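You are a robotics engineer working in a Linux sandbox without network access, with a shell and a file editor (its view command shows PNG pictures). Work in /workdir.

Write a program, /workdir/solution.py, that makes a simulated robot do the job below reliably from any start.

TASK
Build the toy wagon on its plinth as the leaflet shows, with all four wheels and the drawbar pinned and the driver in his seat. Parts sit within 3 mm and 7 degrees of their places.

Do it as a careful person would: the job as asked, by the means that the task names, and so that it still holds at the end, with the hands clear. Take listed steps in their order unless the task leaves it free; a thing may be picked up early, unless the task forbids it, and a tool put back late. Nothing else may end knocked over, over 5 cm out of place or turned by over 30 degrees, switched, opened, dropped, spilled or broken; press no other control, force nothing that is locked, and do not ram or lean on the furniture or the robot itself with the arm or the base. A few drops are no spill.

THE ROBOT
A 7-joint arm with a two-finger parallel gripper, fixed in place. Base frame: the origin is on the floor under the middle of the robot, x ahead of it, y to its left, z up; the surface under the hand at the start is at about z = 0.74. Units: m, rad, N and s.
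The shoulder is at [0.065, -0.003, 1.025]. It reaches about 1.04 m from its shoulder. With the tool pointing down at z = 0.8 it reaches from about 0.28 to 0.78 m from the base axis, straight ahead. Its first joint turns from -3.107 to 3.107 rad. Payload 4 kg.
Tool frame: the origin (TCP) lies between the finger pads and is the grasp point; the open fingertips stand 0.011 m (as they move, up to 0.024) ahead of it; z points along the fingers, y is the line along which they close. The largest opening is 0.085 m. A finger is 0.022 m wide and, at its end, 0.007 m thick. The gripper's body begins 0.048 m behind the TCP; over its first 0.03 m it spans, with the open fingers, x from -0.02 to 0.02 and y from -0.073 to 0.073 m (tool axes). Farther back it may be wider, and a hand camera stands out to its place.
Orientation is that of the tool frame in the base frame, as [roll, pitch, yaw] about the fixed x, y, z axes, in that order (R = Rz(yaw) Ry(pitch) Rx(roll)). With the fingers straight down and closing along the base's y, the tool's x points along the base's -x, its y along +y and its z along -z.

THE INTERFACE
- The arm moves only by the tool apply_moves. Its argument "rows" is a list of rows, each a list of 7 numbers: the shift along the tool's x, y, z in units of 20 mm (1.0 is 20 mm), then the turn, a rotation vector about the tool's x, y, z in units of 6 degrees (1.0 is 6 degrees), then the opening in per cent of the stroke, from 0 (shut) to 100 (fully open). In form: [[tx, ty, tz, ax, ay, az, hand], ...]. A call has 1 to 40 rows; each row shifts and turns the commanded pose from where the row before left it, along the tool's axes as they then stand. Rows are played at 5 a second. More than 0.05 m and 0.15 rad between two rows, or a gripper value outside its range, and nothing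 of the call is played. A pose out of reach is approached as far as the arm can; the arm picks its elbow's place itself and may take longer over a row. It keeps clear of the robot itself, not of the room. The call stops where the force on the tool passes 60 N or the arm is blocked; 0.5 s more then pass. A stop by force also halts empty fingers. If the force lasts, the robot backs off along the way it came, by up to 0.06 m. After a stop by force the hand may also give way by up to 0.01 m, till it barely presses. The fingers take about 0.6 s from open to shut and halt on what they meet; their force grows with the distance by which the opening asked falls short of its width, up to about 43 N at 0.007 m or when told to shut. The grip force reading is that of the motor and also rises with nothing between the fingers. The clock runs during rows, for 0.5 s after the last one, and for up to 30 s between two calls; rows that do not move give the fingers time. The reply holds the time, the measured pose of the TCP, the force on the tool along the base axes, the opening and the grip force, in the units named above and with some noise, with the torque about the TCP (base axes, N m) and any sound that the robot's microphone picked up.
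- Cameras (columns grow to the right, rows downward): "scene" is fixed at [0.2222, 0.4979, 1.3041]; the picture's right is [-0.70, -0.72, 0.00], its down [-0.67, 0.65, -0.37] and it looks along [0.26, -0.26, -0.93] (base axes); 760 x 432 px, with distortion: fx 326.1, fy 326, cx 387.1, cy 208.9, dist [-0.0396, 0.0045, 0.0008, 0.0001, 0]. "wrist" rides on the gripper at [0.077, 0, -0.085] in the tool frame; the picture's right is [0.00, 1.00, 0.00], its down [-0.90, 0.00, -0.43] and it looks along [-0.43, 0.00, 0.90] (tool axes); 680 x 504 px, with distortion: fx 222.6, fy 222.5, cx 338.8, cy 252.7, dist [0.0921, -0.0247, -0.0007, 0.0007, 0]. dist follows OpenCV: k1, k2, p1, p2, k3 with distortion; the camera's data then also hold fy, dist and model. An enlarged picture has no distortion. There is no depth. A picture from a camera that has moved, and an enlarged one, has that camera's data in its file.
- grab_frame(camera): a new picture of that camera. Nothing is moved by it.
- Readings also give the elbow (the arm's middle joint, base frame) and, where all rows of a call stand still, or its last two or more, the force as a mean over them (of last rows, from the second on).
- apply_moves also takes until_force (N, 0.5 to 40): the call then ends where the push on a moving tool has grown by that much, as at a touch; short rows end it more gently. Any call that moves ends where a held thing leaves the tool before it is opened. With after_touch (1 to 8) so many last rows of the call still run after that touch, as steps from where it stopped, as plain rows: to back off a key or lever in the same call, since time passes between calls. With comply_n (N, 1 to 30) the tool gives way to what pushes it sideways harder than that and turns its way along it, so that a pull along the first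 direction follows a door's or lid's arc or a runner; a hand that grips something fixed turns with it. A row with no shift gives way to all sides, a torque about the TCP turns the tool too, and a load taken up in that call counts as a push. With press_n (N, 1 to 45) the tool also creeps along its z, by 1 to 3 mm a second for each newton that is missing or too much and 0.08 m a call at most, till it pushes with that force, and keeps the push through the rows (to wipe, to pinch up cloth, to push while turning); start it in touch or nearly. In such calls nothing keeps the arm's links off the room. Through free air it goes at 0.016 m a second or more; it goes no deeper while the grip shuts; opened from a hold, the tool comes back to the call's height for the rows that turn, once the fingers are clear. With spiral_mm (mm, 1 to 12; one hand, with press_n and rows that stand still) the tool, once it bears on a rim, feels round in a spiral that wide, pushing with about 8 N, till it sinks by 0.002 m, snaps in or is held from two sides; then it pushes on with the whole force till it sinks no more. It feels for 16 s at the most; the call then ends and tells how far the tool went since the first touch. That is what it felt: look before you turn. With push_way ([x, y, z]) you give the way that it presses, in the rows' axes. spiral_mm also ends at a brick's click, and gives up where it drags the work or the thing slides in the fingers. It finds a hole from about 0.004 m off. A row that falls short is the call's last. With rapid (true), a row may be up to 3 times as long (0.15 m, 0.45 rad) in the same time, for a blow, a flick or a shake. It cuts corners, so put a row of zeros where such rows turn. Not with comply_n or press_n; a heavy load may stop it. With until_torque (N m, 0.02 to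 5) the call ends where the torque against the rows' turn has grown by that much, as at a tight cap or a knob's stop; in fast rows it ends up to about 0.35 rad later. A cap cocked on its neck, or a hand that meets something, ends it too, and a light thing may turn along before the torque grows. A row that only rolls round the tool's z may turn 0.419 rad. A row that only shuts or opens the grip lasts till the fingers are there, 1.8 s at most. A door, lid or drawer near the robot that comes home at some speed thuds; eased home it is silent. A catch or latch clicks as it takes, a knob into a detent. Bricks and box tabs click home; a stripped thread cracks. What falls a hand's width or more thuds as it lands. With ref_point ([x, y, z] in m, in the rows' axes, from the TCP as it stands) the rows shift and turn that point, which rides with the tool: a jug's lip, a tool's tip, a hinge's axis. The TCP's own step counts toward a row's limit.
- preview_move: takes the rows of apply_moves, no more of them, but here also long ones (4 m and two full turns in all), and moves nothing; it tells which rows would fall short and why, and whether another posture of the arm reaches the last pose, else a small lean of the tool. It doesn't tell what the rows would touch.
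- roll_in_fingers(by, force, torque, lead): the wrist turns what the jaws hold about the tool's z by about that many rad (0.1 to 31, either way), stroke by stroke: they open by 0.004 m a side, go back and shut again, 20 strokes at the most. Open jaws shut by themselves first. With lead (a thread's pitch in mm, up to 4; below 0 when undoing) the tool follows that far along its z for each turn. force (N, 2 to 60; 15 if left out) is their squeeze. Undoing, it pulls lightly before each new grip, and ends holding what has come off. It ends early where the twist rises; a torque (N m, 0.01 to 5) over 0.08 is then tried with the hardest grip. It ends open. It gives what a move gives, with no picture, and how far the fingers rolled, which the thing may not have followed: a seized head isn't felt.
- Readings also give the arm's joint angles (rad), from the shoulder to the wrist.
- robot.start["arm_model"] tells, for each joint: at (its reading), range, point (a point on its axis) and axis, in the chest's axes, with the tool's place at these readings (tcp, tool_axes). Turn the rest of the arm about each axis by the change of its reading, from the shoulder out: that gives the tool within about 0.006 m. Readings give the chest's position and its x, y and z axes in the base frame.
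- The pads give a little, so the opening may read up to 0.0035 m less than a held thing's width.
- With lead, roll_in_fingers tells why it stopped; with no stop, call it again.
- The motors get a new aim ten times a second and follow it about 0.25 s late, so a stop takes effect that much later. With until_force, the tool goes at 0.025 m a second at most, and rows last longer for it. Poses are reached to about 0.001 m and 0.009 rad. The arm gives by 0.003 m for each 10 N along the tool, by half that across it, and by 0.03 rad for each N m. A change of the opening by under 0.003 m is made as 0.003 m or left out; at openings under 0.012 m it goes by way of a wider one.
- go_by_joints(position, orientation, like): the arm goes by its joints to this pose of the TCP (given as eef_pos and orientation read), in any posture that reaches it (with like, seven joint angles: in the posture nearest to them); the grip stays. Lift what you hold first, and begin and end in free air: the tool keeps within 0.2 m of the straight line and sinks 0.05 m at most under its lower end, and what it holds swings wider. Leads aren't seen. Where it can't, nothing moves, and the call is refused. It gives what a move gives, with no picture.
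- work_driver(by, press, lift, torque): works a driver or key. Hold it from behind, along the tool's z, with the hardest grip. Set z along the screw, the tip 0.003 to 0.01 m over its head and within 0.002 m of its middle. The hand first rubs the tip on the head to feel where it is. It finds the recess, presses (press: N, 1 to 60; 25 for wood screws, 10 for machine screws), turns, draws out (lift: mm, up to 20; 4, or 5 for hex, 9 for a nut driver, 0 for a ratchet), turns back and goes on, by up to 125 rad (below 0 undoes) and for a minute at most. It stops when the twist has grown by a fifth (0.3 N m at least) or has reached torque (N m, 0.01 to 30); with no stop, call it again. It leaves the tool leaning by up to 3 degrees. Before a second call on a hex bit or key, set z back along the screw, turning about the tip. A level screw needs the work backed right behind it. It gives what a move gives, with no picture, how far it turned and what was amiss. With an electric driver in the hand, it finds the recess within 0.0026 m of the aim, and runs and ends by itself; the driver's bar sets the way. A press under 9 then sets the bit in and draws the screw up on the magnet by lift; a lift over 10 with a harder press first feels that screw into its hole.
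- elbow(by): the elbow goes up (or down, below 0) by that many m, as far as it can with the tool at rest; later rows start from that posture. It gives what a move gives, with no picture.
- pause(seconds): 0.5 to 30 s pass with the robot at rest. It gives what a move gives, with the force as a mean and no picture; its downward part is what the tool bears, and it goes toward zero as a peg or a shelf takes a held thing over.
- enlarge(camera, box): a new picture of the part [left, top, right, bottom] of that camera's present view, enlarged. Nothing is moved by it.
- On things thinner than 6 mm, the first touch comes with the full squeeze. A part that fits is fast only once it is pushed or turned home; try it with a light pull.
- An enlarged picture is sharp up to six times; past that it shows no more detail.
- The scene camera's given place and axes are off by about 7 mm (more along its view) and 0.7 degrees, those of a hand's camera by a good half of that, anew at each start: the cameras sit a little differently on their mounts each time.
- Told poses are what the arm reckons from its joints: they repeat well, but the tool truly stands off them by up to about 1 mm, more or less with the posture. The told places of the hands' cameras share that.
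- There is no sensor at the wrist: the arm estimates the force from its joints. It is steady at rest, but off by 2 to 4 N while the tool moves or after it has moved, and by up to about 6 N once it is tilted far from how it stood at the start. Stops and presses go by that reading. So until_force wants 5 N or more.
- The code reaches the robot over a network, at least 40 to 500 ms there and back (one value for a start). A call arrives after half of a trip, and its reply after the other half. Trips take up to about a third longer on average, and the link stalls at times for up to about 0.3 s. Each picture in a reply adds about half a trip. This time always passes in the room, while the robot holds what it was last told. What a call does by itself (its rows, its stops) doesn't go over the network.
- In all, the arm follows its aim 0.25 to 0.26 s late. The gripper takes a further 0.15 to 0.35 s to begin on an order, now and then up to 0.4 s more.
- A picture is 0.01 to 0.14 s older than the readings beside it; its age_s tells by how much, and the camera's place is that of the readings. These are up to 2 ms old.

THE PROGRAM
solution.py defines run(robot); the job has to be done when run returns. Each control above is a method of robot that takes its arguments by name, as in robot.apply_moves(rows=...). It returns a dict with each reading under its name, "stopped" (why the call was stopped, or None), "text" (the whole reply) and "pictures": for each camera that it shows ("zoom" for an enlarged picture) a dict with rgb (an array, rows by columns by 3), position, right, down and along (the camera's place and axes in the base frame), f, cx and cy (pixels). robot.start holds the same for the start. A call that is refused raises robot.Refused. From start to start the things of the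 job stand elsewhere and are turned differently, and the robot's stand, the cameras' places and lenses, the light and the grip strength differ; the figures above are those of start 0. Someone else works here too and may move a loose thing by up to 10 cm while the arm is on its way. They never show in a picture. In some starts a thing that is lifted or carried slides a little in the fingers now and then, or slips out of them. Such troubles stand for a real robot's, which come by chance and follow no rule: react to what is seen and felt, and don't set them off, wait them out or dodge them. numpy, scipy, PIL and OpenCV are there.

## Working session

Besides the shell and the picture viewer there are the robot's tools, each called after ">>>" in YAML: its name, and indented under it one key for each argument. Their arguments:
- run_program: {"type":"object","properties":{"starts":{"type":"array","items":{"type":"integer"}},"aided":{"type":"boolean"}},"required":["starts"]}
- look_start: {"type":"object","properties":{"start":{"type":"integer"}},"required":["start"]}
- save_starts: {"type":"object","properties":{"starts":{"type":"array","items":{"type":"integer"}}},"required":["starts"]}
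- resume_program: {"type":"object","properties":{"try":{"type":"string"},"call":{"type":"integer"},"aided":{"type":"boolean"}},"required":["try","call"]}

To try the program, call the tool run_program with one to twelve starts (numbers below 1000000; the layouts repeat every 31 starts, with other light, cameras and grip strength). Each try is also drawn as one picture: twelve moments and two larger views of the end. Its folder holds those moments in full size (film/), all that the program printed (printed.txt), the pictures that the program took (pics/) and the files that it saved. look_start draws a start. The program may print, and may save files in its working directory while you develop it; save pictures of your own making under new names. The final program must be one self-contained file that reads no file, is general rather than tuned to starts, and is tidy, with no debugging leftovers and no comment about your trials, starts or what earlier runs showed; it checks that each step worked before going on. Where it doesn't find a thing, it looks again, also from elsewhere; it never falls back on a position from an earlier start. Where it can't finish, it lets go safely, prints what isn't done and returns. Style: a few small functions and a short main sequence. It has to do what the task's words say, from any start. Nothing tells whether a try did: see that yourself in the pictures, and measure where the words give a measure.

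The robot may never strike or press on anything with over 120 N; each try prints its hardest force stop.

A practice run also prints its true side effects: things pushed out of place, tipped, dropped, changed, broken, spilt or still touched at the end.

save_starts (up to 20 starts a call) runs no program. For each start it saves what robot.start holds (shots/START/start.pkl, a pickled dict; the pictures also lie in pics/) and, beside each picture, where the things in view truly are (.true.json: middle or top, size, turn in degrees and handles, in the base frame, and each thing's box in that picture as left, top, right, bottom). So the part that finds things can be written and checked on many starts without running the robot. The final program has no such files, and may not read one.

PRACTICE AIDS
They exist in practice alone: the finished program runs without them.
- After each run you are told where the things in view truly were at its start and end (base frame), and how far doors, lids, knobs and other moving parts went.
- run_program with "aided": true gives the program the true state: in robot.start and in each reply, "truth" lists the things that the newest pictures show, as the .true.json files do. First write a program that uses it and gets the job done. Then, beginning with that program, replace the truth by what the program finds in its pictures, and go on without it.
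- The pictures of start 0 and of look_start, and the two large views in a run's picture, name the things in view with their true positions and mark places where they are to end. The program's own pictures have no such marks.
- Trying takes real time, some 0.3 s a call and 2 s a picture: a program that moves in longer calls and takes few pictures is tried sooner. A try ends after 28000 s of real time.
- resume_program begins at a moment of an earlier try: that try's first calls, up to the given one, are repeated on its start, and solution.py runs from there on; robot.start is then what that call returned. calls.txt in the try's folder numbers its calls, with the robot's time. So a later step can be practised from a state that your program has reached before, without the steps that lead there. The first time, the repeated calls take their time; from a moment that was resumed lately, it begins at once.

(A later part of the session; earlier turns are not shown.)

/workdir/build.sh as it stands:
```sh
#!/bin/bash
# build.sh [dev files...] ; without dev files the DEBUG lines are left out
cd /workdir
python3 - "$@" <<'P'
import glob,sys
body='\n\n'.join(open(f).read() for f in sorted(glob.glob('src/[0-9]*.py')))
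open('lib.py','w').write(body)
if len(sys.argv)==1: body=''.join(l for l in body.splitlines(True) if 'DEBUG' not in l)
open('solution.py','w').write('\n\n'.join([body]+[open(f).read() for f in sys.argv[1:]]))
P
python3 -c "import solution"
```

```bash
cd /workdir && ls runs | tail -5 && sed -n 1,400p runs/067_start15517/log.txt | grep -n -i -E "rail|Setback" | head -40; ./build.sh; wc solution.py; awk 'length>120' solution.py | head; grep -n -i -E "DEBUG|truth" solution.py | head; diff solution.py tmp/solution_clean4.py
```

```text
064_start15520
064_start15521
064_start15522
066_start15517
067_start15517
2: 663 True ('side rail', array([36.3, 28.8, 49. ]), 0)
4: 664    examine side rail [37. 28. 49.] [-0.9  0.6  0.5] 1.0
33: 672    blob side rail [  64.  -310.9  -57.9] [ 0. -0.  1.] 0.93
65: 676    examine side rail [37. 28. 49.] [0.2 0.3 1.2] 0.95
67: 676    examine side rail [ 37. -28.  49.] [-0.  0.  0.] 0.0
68: 676    track side rail [36.2 24.7 59.6] 0.18
69: 676    track side rail [  63.4 -313.1  -57.9] 0.81
72: 676 STEP 15 side rail
74: 681    blob side rail [  63.3 -311.2  -57.9] [-0. -0.  1.] 0.97
75: 681 STEP 15 side rail
77: 683    track side rail [  63.4 -311.6  -57.7] 1.0
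84: 701 True ('side rail', array([35.2, -7.3, 10. ]), 90)
86: 702    examine side rail [ 36. -28.  49.] [0. 0. 0.] 0.0
88: 706    examine side rail [ 37. -28.  49.] [0. 0. 0.] 0.0
89: 706    blob side rail [35.6 -8.9  9.7] [0.01 1.   0.09] 0.95
94: 706 Setback: the side rail has not stayed where it was put
125: 714    track side rail [36.1 -7.7  9.8] 0.61
155: 718    examine side rail [37. 28. 49.] [0.6 0.4 0.2] 0.87
157: 718    examine side rail [ 37. -28.  49.] [0.5 0.  3.7] 0.16
159: 718    track side rail [ 36.3 -24.2  61.9] 0.0
160: 718    track side rail [35.7 -7.   9.7] 0.66
193: 722    examine side rail [37. 28. 49.] [0.8 0.4 0.2] 0.87
195: 722    examine side rail [ 37. -28.  49.] [1.  0.  3.7] 0.08
197: 722    track side rail [35.7 -7.1  9.7] 0.7
201: 722 STEP 15 side rail
202: 726    blob side rail [35.6 -8.1 10. ] [0.   1.   0.06] 0.77
204: 726 STEP 15 side rail
206: 726 Uncover side rail [36. -8. 10.] side rail
207: 728    track side rail [35.5 -9.   9.9] 0.95
209: 728    examine side rail [36. 28. 49.] [0.7 0.8 0.5] 0.88
214: 739 STEP 15 side rail
215: 739 Fish side rail [36. -9. 10.] 56 12
216: 741    track side rail [35.6 -8.8  9.9] 0.72
221: 751 STEP 15 side rail
222: 755    blob side rail [-159.8 -388.4  -53. ] [-0.  1. -0.] 0.92
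223: 755 STEP 15 side rail
224: 755 Shove side rail [-160. -388.  -53.] [-0. 23.  0.] [ 0.  0. -1.]
225: 765    blob side rail [-159.9 -372.7  -57.8] [0. 0. 1.] 0.98
226: 765 STEP 15 side rail
228: 767    track side rail [-160.1 -372.6  -57.8] 1.0
  2145  14688 115082 solution.py
1043c1043
<     points, support = np.array([view.at_height(pixel, height) for height in np.arange(BENCH + 5, 75, 3)]), 0
---
>     points, support = np.array([view.at_height(pixel, height) for height in np.arange(BENCH + 5, 60, 3)]), 0
1773,1781c1773,1776
<         bench = self.bench
<         expected = bench.part_in(slot) or Part(slot.kind, slot.pose)
<         bench.examine(slot, [self.arm.look(np.vstack([expected.corners, expected.middle + ring(8) * 45]))])
<         if not bench.is_filled(slot):
<             views = self.stereo(expected, bench.part_in(slot))
<             bench.examine(slot, views)
<             if not bench.part_in(slot):
<                 self.clear_up(bench.discover(views))
<                 raise Setback(f"the {slot.kind.name} has not stayed where it was put")
---
>         expected = self.bench.part_in(slot) or Part(slot.kind, slot.pose)
>         self.bench.examine(slot, [self.arm.look(np.vstack([expected.corners, expected.middle + ring(8) * 45]))])
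>         if not self.bench.is_filled(slot):
>             self.bench.examine(slot, self.stereo(expected, self.bench.part_in(slot)))
```

```bash
cd /workdir && cp solution.py tmp/solution_clean5.py && awk '$1>=780 && $1<=792' runs/067_start15517/log.txt | grep -i -E "rail|Setback|STEP" | head -20; sed -n 1700,1900p solution.py
```

```text
 785 True ('side rail', array([ 35.9, -31.4,  58. ]), 163)
 786    examine side rail [ 37. -28.  49.] [-1.2  1.4  2.9] 1.0
 786 Setback: the side rail has left its place
            corners = product((-265, 215 + 180 * wide), (y - 200, y + 200), [BOARD])
            views.append(arm.look(np.array(list(corners))))
        for slot in bench.holders:
            bench.examine(slot, views)
        bench.track(views)
        for part in bench.parts:
            part.is_close = False
        self.clear_up(bench.discover(views))

    def clear_up(self, doubts):
        looked = [(0, 0, 999)]
        for doubt in doubts:
            if any(kind.colour == doubt.kind.colour for kind in self.bench.missing()) and len(looked) < 6:
                if norm(doubt.middle - looked).min() > 35:
                    looked.append(doubt.middle)
                    self.inspect(doubt)

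    def search(self):
        """Looks for lost parts around the jig, then where the wagon and the holders may hide them."""
        self.survey(wide=True)
        for x, y in ((-90, 0), (0, 60), (0, -60), (100, 40), (100, -40), (40, 320), (-100, 305), (-100, -285)):
            if self.bench.missing():
                doubts = self.inspect(Part(PIN, PIN.lying(X, 0, np.array([x, y, BOARD]))))
                self.clear_up(doubt for doubt in doubts if doubt.score > 0.3)

    def check_wagon(self):
        """Looks from both sides at all that has been put in, and more closely at what does not seem to sit."""
        arm, bench, views = self.arm, self.bench, []
        slots = bench.places[:max((k + 2 for k, slot in enumerate(bench.places) if bench.part_in(slot)), default=1)]
        arm.asked = STROKE
        for side in np.array([1, -1]) * np.copysign(1, arm.tool[1, 0]):
            self.travel(frame((-30, side * 50, 100), np.radians((-20 * side, -10, 0))) @ upright(side * np.pi / 2))
            views.append(arm.look(np.array(list(product((-185, 110), (-50 * side, 110 * side), (BOARD, 50))))))
        for slot in slots:
            expected = bench.part_in(slot)
            bench.examine(slot, views)
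            if expected and not bench.is_filled(slot):
                bench.examine(slot, self.stereo(expected, bench.part_in(slot)))
        bench.track(views)
        self.clear_up(bench.discover(views))

    def stereo(self, thing, double=None):
        """Two close views of a thing, from where least of it is hidden; none if it is out of reach."""
        arm, others, options = self.arm, self.bench.others(thing, double), []
        outward = unit(np.cross(thing.middle - arm.shoulder, Z))
        near = [other for other in others if other.distance([thing.middle]) < 90]
        points = thing.corners[thing.corners[:, 2] >= thing.middle[2]]
        arm.asked = STROKE
        for spin, lean, distance in product(range(0, 360, 30), (0, 18, 36), (105, 150)):
            aimed = frame(thing.middle, outward * lean * DEG) @ upright(spin * DEG)
            pair = np.array([aimed @ frame((-30, side, -distance)) for side in (-60, 60)])
            cost = arm.strain(pair).sum() + abs(arm.roll(aimed) - arm.joints[6]) + distance / 40
            for eye in (pair @ arm.mount)[:, :3, 3]:
                cost += 25 * np.mean(np.any([other.hides(points, eye, -0.5) for other in near], axis=0))
            options.append((cost + 12 - clearance(self.balls(), pair, others).min(), pair))
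        (cost, pair), views = min(options, key=lambda option: option[0]), []
        for pose in sorted(pair if np.isfinite(cost) else [], key=lambda pose: norm((pose - arm.tool)[:3, 3])):
            self.travel(pose)
            views.append(arm.look(np.vstack([thing.corners, thing.middle + ring(8) * 62]), 12))
        return views

    def inspect(self, part):
        """Looks closely at where a loose part is thought to be, and notes what truly lies there. Gives the doubts."""
        bench, views = self.bench, self.stereo(part)
        bench.parts = [other for other in bench.parts if other is not part]
        bench.track(views)
        known, doubts = list(bench.parts), bench.discover(views)
        for new in bench.parts:
            new.is_close |= new not in known and norm(new.middle - part.middle) < 25
        return doubts

    def verify(self, slot):
        """Looks at a slot from here and, if no part shows seated in it, from two better places."""
        bench = self.bench
        expected = bench.part_in(slot) or Part(slot.kind, slot.pose)
        bench.examine(slot, [self.arm.look(np.vstack([expected.corners, expected.middle + ring(8) * 45]))])
        if not bench.is_filled(slot):
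            views = self.stereo(expected, bench.part_in(slot))
            bench.examine(slot, views)
            if not bench.part_in(slot):
                self.clear_up(bench.discover(views))
                raise Setback(f"the {slot.kind.name} has not stayed where it was put")

    def sight_source(self, station, tool):
        """From just before the grip, sees that the part is still there. Gives the tool's pose, set right."""
        bench, part, before = self.bench, station.part, station.part.pose
        views = [self.arm.look(np.vstack([part.corners, tool[:3, 3] + ring(8) * 50]))]
        bench.track(views)
        if station.slot:
            bench.examine(station.slot, views)
            part = bench.part_in(station.slot)
        count = len(bench.parts)
        bench.discover(views)
        if part not in bench.parts or len(bench.parts) > count:
            raise Setback(f"things have moved at the {station.kind.name}")
        return part, part.kind.aligned(part.pose, before) @ inv(before) @ tool

    def take(self, station, grip):
        arm, width, tool = self.arm, station.kind.widths[grip], station.tool(grip)
        arm.asked = max(width + PLAY, 45)
        self.travel(tool @ frame(Z * -BACK))
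        part, tool = self.sight_source(station, tool)
        opening = max(width + np.linspace(PLAY, LEAST_PLAY, 3),
                      key=lambda opening: clearance(hand_balls(opening), tool, self.bench.others(part), 3)[0])
        arm.set_fingers(opening)
        path = line(arm.tool, tool @ frame(Z * -40), 5) + line(tool @ frame(Z * -40), tool @ frame(Z * -8), 5)
        if not (arm.follow(path, until_force=TOUCH) and arm.move(tool, 1.5, until_force=TOUCH)):
            if norm((arm.tool - tool)[:3, 3]) > 3:
                arm.move(arm.tool @ frame(Z * -40))
                raise Setback(f"the fingers meet something on their way to the {part.kind.name}")
            arm.move(shifted(arm.tool, Z))
        arm.set_fingers(0)
        if not -4.5 < arm.opening - width < 2:
            arm.set_fingers(opening)
            arm.move(arm.tool @ frame(Z * -40))
            raise Setback(f"the fingers have missed the {part.kind.name}")
        self.bench.parts.remove(part)
        self.held, self.width = part, width
        self.grasp = frame(moved(inv(arm.tool), tool[:3, 3]) * (1, 0, 1)) @ inv(tool) @ part.pose

    def lift(self, out):
        arm, free = self.arm, shifted(self.arm.tool, out)
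        if not arm.follow(line(arm.tool, free, 5) + line(free, shifted(free, 10 * Z), 5), until_force=25):
            self.check_grip()
            raise Setback(f"the {self.held.kind.name} does not come free")

    def sight_held(self, slot=None):
        """Measures how the part sits in the fingers and, in the same picture, where the slot is."""
        arm, bench, part = self.arm, self.bench, self.in_hand()
        views = [arm.look(np.vstack([part.corners, (slot.pose[:3, 3] if slot else part.middle) + ring(8) * 42]))]
        pads, others, fits = arm.tool @ frame(Z * (fingertip(self.width) - 6)), bench.others(), []
        least = 0.9 * edge_count(part, views, others)
        for turn, along, aside in product((0, 12, -12, 26, -26), (0, 6, -6), (0, 6, -6)):
            guess = Thing(part.shape, pads @ frame((aside, 0, along), Y * turn * DEG) @ inv(pads) @ part.pose)
            fits.append(fit(guess, views, (1.5, 0.5, 1.5, 1.5, 6, 1.5), others, 4, pads, least))
            if fits[-1][1] > (0.65 if len(fits) == 1 else 0.8):
                break
        pose, score = max(fits, key=lambda entry: entry[1] + 0.12 * (entry is fits[0]))
        unslid = fit(part, views, (0.15, 0.5, 0.15, 1.5, 0.6, 1.5), others, 2, pads)
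        if unslid[1] > 0.87 * score:
            pose, score = unslid
        if score < SURE:
            raise Setback(f"the {part.kind.name} does not show well in the fingers")
        self.grasp = inv(arm.tool) @ pose
        if slot and not bench.refit(slot.host, views, self.in_hand()):
            bench.refit(slot.host, [arm.look(slot.host.corners)], self.in_hand())

    def aim(self, slot, out):
        """The tool's pose that has the part in line with the slot, so far out of its seat."""
        return shifted(slot.kind.aligned(slot.pose, self.in_hand().pose), slot.way * out) @ inv(self.grasp)

    def line_up(self, slot):
        """Brings the part before the slot's mouth, looking again after every large correction."""
        for _ in range(4):
            self.sight_held(slot)
            seated, hover = self.aim(slot, slot.drop), self.aim(slot, slot.depth + HOVER)
            if clearance(hand_balls(self.width), seated, self.bench.others() + self.bench.floors[1:])[0] < -2:
                raise Setback(f"the {slot.kind.name} has slid too far in the fingers")
            if norm((hover - self.arm.tool)[:3, 3]) < 3 and angle_between(hover, self.arm.tool) < 3 * DEG:
                break
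            self.arm.move(hover, 5, until_force=1.5 * TOUCH)

    def approach(self, slot, nudge):
        """Closes in on the mouth. The part is taken to be off by the nudge: away from the camera, and aside."""
        sight = self.in_hand().pose[:3, 3] - (self.arm.tool @ self.arm.mount)[:3, 3]
        aside = unit(np.cross(slot.way, sight))
        self.grasp = shifted(self.grasp, nudge @ np.array([np.cross(aside, slot.way), aside]) @ self.arm.tool[:3, :3])
        for gap in (4.5, 2):
            self.arm.move(self.aim(slot, slot.depth + gap), 1.5, until_force=TOUCH)

    def push_in(self, slot, force):
        """Pushes along the slot until the part sits or is held up. Gives how far it is still short."""
        self.arm.move(self.aim(slot, slot.drop or (0 if slot.kind is DRAWBAR else -0.8)), 1.5, until_force=force)
        self.check_grip()
        return slot.offset(self.in_hand())[0] - slot.drop

    def twist(self, slot, feed, count=4):
        """Turns the part to and fro about the slot's axis, so many times, while it goes in by the feed."""
        out, step = slot.offset(self.in_hand())[0], 0.14 if slot.is_tight else 0.07 if slot.kind.is_round else 0.025
        turns = np.tile([1, 2, 1, 0, -1, -2, -1, 0], count) * step
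        way = line(self.arm.tool, self.aim(slot, out - feed), count=len(turns))
        self.arm.follow([pose @ self.grasp @ frame(turn=Z * turn) @ inv(self.grasp) for pose, turn in zip(way, turns)])
        self.check_grip()

    def giving(self, slot):
        """Notes how far a pin has slid up in the fingers. Gives how far the slot has sunk with a tipping chassis."""
        chassis, pin = self.bench.chassis, self.in_hand()
        views = [self.arm.look(np.vstack([chassis.corners, pin.corners]))]
        pose, score = fit(chassis, views, (1, 1.5, 1.5, 4, 2, 0.5), [*self.bench.parts, pin], 6)
        if score < SURE:
            raise Setback("the chassis does not show well")
        slid, score = fit(pin, views, (0.3, 0.3, 4, 1, 1, 1), self.bench.others(), 3)
        if score > SURE:
            self.grasp = self.grasp @ frame(Z * (slid - pin.pose)[2, 3])
        return (slot.pose - pose @ slot.local)[2, 3]

    def work_in(self, slot):
        """Twists a tight pin in, no faster than it slides: a straight push would tip the chassis.
        Gives how far it is still short."""
        if slot.offset(self.in_hand())[0] > slot.depth:
            self.arm.move(self.aim(slot, slot.depth - 2.5), 0.5, until_force=TOUCH)
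```

```bash
cd /workdir && sed -n 1900,2145p solution.py; awk '$1>=783 && $1<=800' runs/067_start15517/log.txt | grep -i -E "rail|Setback|STEP" | head -20
```

```text
            self.arm.move(self.aim(slot, slot.depth - 2.5), 0.5, until_force=TOUCH)
        shorts = []
        while True:
            sunk = self.giving(slot)
            shorts.append(slot.offset(self.in_hand())[0] + sunk)
            if slot.offset(self.in_hand())[1] > 3 and shorts[-1] > slot.depth / 2:
                return slot.depth
            gains = -np.diff([shorts[0] + 1.5, *shorts])
            is_home = shorts[-1] < -1 or (shorts[-1] < 1.2 and gains[-1] < 0.6 and len(shorts) > 1)
            is_on_rim = shorts[-1] > slot.depth - 1.2 and (sunk > 0.8 or len(shorts) > 1)
            is_stuck = gains[-3:].sum() < 0.8 and len(shorts) > 3
            if is_home or is_on_rim or is_stuck or self.arm.force[2] > 3 * TOUCH:
                return shorts[-1]
            self.twist(slot, np.clip(gains[-1] + 1.0 - 1.2 * sunk, -1, min(5, shorts[-1] + 1.2)))

    def seat(self, slot):
        """Takes a part that is in line with its slot home. Gives how far it is still short."""
        if slot.is_tight:
            return self.work_in(slot)
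        short = self.push_in(slot, TOUCH)
        if 1.5 < short < slot.depth + 1.5 and slot.way[2] and slot in self.bench.places:
            self.twist(slot, 3, count=2)
            return self.push_in(slot, TOUCH)
        return self.push_in(slot, 1.5 * TOUCH) if 1.5 < short < slot.depth - slot.drop - 4 else short

    def put_in(self, slot, tool):
        self.travel(shifted(tool, slot.way * (slot.depth + HOVER - slot.drop)), careful=20)
        for nudge in NUDGES:
            self.line_up(slot)
            grasp = self.grasp
            self.approach(slot, nudge)
            if self.seat(slot) < (slot.depth - 5 if slot.is_tight else min((slot.depth - slot.drop) / 2 - 1, 5)):
                return
            if slot.is_tight:
                self.twist(slot, -5)
            self.grasp = grasp
            self.arm.move(self.aim(slot, slot.depth + HOVER), 5, until_force=25)
        raise Setback(f"the {slot.kind.name} does not go in")

    def reseat(self, slot, tool):
        """Pushes home a part that is short of its seat. One with two pegs or holes may hang on one: it goes on anew."""
        slot.drop /= 2
        if slot.kind in (RAIL, SEAT):
            self.lift(slot.way * slot.depth)
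            self.put_in(slot, tool)
        else:
            self.seat(slot)

    def lay_down(self, tool):
        self.travel(shifted(tool, 12 * Z), careful=15)
        self.arm.move(shifted(tool, -0.5 * Z), 1.2, until_force=0.8 * TOUCH)

    def let_go(self):
        arm, part = self.arm, self.in_hand()
        self.held, part.is_close = None, False
        self.bench.parts.append(part)
        arm.set_fingers(self.width + PLAY)
        arm.move(arm.tool @ frame(Z * -20), 5, until_force=20)
        arm.asked = max(self.width + PLAY, 45)
        arm.move(arm.tool @ frame(Z * (20 - BACK)), 12)

    def transfer(self, start, grip, end):
        """Takes a part from one station to another. A grip that fails is less likely to be chosen again."""
        self.misses.append(start.part.middle)
        try:
            self.take(start, grip)
            self.misses.clear()
            if end.slot and end.slot is start.slot:
                self.reseat(end.slot, end.tool(grip))
            elif end.slot:
                self.lift(start.out)
                self.put_in(end.slot, end.tool(grip))
            else:
                self.lift(start.out)
                self.lay_down(end.tool(grip))
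        except Setback:
            start.kind.costs[grip] += 1.5
            raise
        self.let_go()
        if end.slot:
            self.verify(end.slot)

    def set_down(self):
        """Lowers what the hand holds onto a free spot, however it hangs, and lets go."""
        arm, tool = self.arm, plan_release(self.arm, self.bench, self.in_hand(), hand_balls(self.width + PLAY))
        with suppress(Setback):
            self.travel(shifted(tool, 35 * Z))
        if self.held is not None:
            arm.move(shifted(arm.tool, Z * ((tool - arm.tool)[2, 3] - 3)), 2, until_force=0.8 * TOUCH)
            self.let_go()

    def tries_at(self, part):
        return sum(norm(part.middle - place) < 4 for place in self.misses)

    def is_risky(self, station, grip):
        """Whether room had better be made first: for a cramped grip, a slight one on the deck, or after two misses."""
        tries, cost = self.tries_at(station.part), station.costs[:, grip].min()
        cost += 4 * station.kind.costs[grip] * (station.part.middle[2] > 0)
        return tries % 3 == 2 or (tries == 0 and cost > 25)

    def shove(self, part):
        """Pushes or rolls a loose part toward where it can be gripped. Tells whether there was a way to."""
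        arm, bench = self.arm, self.bench
        plans = list(islice(shoves(arm, bench, part), 1 + 3 * self.tries_at(part))) if bench.is_loose(part) else []
        if plans:
            start, stroke, press = plans[-1]
            self.misses.append(part.middle)
            arm.asked = 0
            near, far = standoffs(start)[[1, 4]]
            self.travel(far)
            if arm.move(near, 4, until_force=1.5 * TOUCH):
                arm.move(shifted(start, press), 1.5, until_force=1.5 * TOUCH)
                arm.move(shifted(arm.tool, stroke), 2.5, until_force=1.5 * TOUCH)
                part.pose = shifted(part.pose, (arm.tool - start)[:3, 3] * (1, 1, 0))
            near, far = standoffs(arm.tool)[[1, 4]]
            arm.follow(line(arm.tool, near, 2) + line(near, far, 6))
            self.inspect(part)
        return bool(plans)

    def fish_out(self, part):
        """Takes a part by any grip at all and sets it down on a free spot. Tells whether that could be tried."""
        start = source(self.arm, self.bench, part)
        cost, grip = start.best_grip(self.bench)
        is_in_open = any(norm((spot - part.middle)[:2]) < 30 for spot in free_spots(self.bench, part))
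        if is_in_open or not np.isfinite(cost) or self.tries_at(part) > 1:
            return False
        self.misses.append(part.middle)
        self.take(start, grip)
        self.lift(start.out)
        self.set_down()
        return True

    def uncover(self, part):
        """Takes off the wagon the last unpinned thing that sits near a part. Tells whether there was one to take."""
        bench = self.bench
        pins = [other for other in bench.parts if other.kind is PIN and not bench.is_loose(other)]
        placed = [bench.part_in(slot) for slot in bench.places if not any(blocks(pin, slot) for pin in pins)]
        near = [other for other in placed if other not in (None, part)
                and other.distance(part.corners * (1, 1, 0) + other.middle * Z).min() < 45 + 40 * (other.middle[2] > 0)]
        plan = near and plan_aside(self.arm, bench, near[-1])
        if plan:
            self.parked.append(Part(plan[2].kind, plan[2].pose).middle)
            self.transfer(*plan)
        return bool(plan)

    def make_room(self, part):
        """Shoves or uncovers a part that is hard to take. Tells whether there was a way to."""
        if part.middle[2] > 0 or self.tries_at(part) > 1:
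            return self.uncover(part) or self.shove(part)
        return self.shove(part) or self.uncover(part)

    def choose(self, slot):
        """The parts that have to move next for the slot to be filled, and a plan for one of them, or None."""
        arm, bench = self.arm, self.bench
        spares = [part for part in bench.parts if part.kind is slot.kind and bench.slot_of(part) not in bench.places]
        spares = [part for part in spares if all(norm(part.middle - place) > 25 for place in self.parked)] or spares
        in_the_way = [part for part in filter(bench.is_loose, bench.others())
                      if blocks(part, slot) or is_hemmed_in(arm, bench, part, slot)]
        in_the_way += [part for part in bench.parts if (part.kind, slot.kind) == (RAIL, STAKE) and blocks(part, slot)]
        spares = list(filter(slot.holds, bench.parts)) or [part for part in in_the_way if part in spares] or spares
        in_the_way = [part for part in in_the_way if part not in spares]
        plan = plan_for(arm, bench, spares, slot) if spares and not in_the_way else None
        if plan and plan[2].slot:
            start, grip, end = plan
            hand = hand_balls(start.kind.widths[grip] + PLAY), [end.tool(grip), shifted(end.tool(grip), end.out)]
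            in_the_way = [part for part in filter(bench.is_loose, bench.others(start.part))
                          if clearance(*hand, [part], 3).min() < 3]
        return (in_the_way[:1], plan_aside(arm, bench, in_the_way[0])) if in_the_way else (spares, plan)

    def fill(self, slot):
        """Does what filling a place takes: searching, looking closely, clearing the way and moving parts."""
        bench = self.bench
        for _ in range(20):
            if bench.is_filled(slot):
                return
            parts, plan = self.choose(slot)
            vague = [part for part in ([plan[0].part] if plan else parts) if bench.is_loose(part) and not part.is_close]
            if not parts:
                self.search()
                if not self.choose(slot)[0]:
                    raise Setback(f"no spare {slot.kind.name} is to be seen")
            elif vague:
                self.inspect(vague[0])
            elif plan:
                start, grip, end = plan
                if end.slot is slot and slot.is_tight and slot is not bench.open_places()[0]:
                    raise Setback(f"the {bench.open_places()[0].kind.name} has to go back on first")
                if not (self.is_risky(start, grip) and self.make_room(start.part)):
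                    self.transfer(*plan)
            elif not any(map(self.fish_out, parts)) and not any(map(self.make_room, parts)):
                raise Setback(f"no way is found to take the {parts[0].kind.name}")
        raise Setback(f"no headway is made with the {slot.kind.name}")

    def withdraw(self):
        """Leaves the hand empty and well clear of everything."""
        if self.held is not None:
            self.set_down()
        self.travel(upright(0, (-150, 0, 215)) @ frame(turn=Y * 15 * DEG))


def assemble(builder, recheck):
    """Empties the hand, looks over everything and fills the open places in their order."""
    bench = builder.bench
    if builder.held is not None:
        builder.set_down()
    builder.survey()
    if recheck:
        builder.check_wagon()
    if bench.missing():
        builder.search()
    for slot in bench.open_places():
        if slot.kind is RAIL:
            builder.check_wagon()
        if slot in bench.open_places()[1:]:
            raise Setback(f"the {bench.open_places()[0].kind.name} has left its place")
        builder.fill(slot)
    builder.check_wagon()
    if bench.open_places():
        raise Setback("not every part sits in its place")


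def attempt(step, *arguments):
    """Tells whether a step went through. A fit or a plan that has nothing to go on counts as a setback too."""
    try:
        step(*arguments)
    except (Setback, ValueError, IndexError, cv2.error) as setback:
        print("Setback:", setback)
        return False
    return True


def build(builder):
    """Begins afresh after every setback, until eight in a row have brought no headway."""
    bench, fewest, setbacks = builder.bench, len(builder.bench.places), 0
    while setbacks < 8 and not attempt(assemble, builder, setbacks > 0):
        setbacks = 1 if len(bench.open_places()) < fewest else setbacks + 1
        fewest = min(fewest, len(bench.open_places()))


def run(robot):
    builder = Builder(Arm(robot))
    if any(attempt(measure_wagon, builder.arm) for _ in range(3)):
        build(builder)
        attempt(builder.withdraw)
    left = [slot.kind.name for slot in builder.bench.open_places()]
    print("Not done: " + ", ".join(left) if left else "The wagon is built.")
 785 True ('side rail', array([ 35.9, -31.4,  58. ]), 163)
 786    examine side rail [ 37. -28.  49.] [-1.2  1.4  2.9] 1.0
 786 Setback: the side rail has left its place
 794    track side rail [-170.3   89.7  -57.4] 0.98
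 798    examine side rail [37. 28. 49.] [0. 0. 0.] 0.0
 798    examine side rail [ 37. -28.  49.] [3.8 0.2 6.5] 0.26
```

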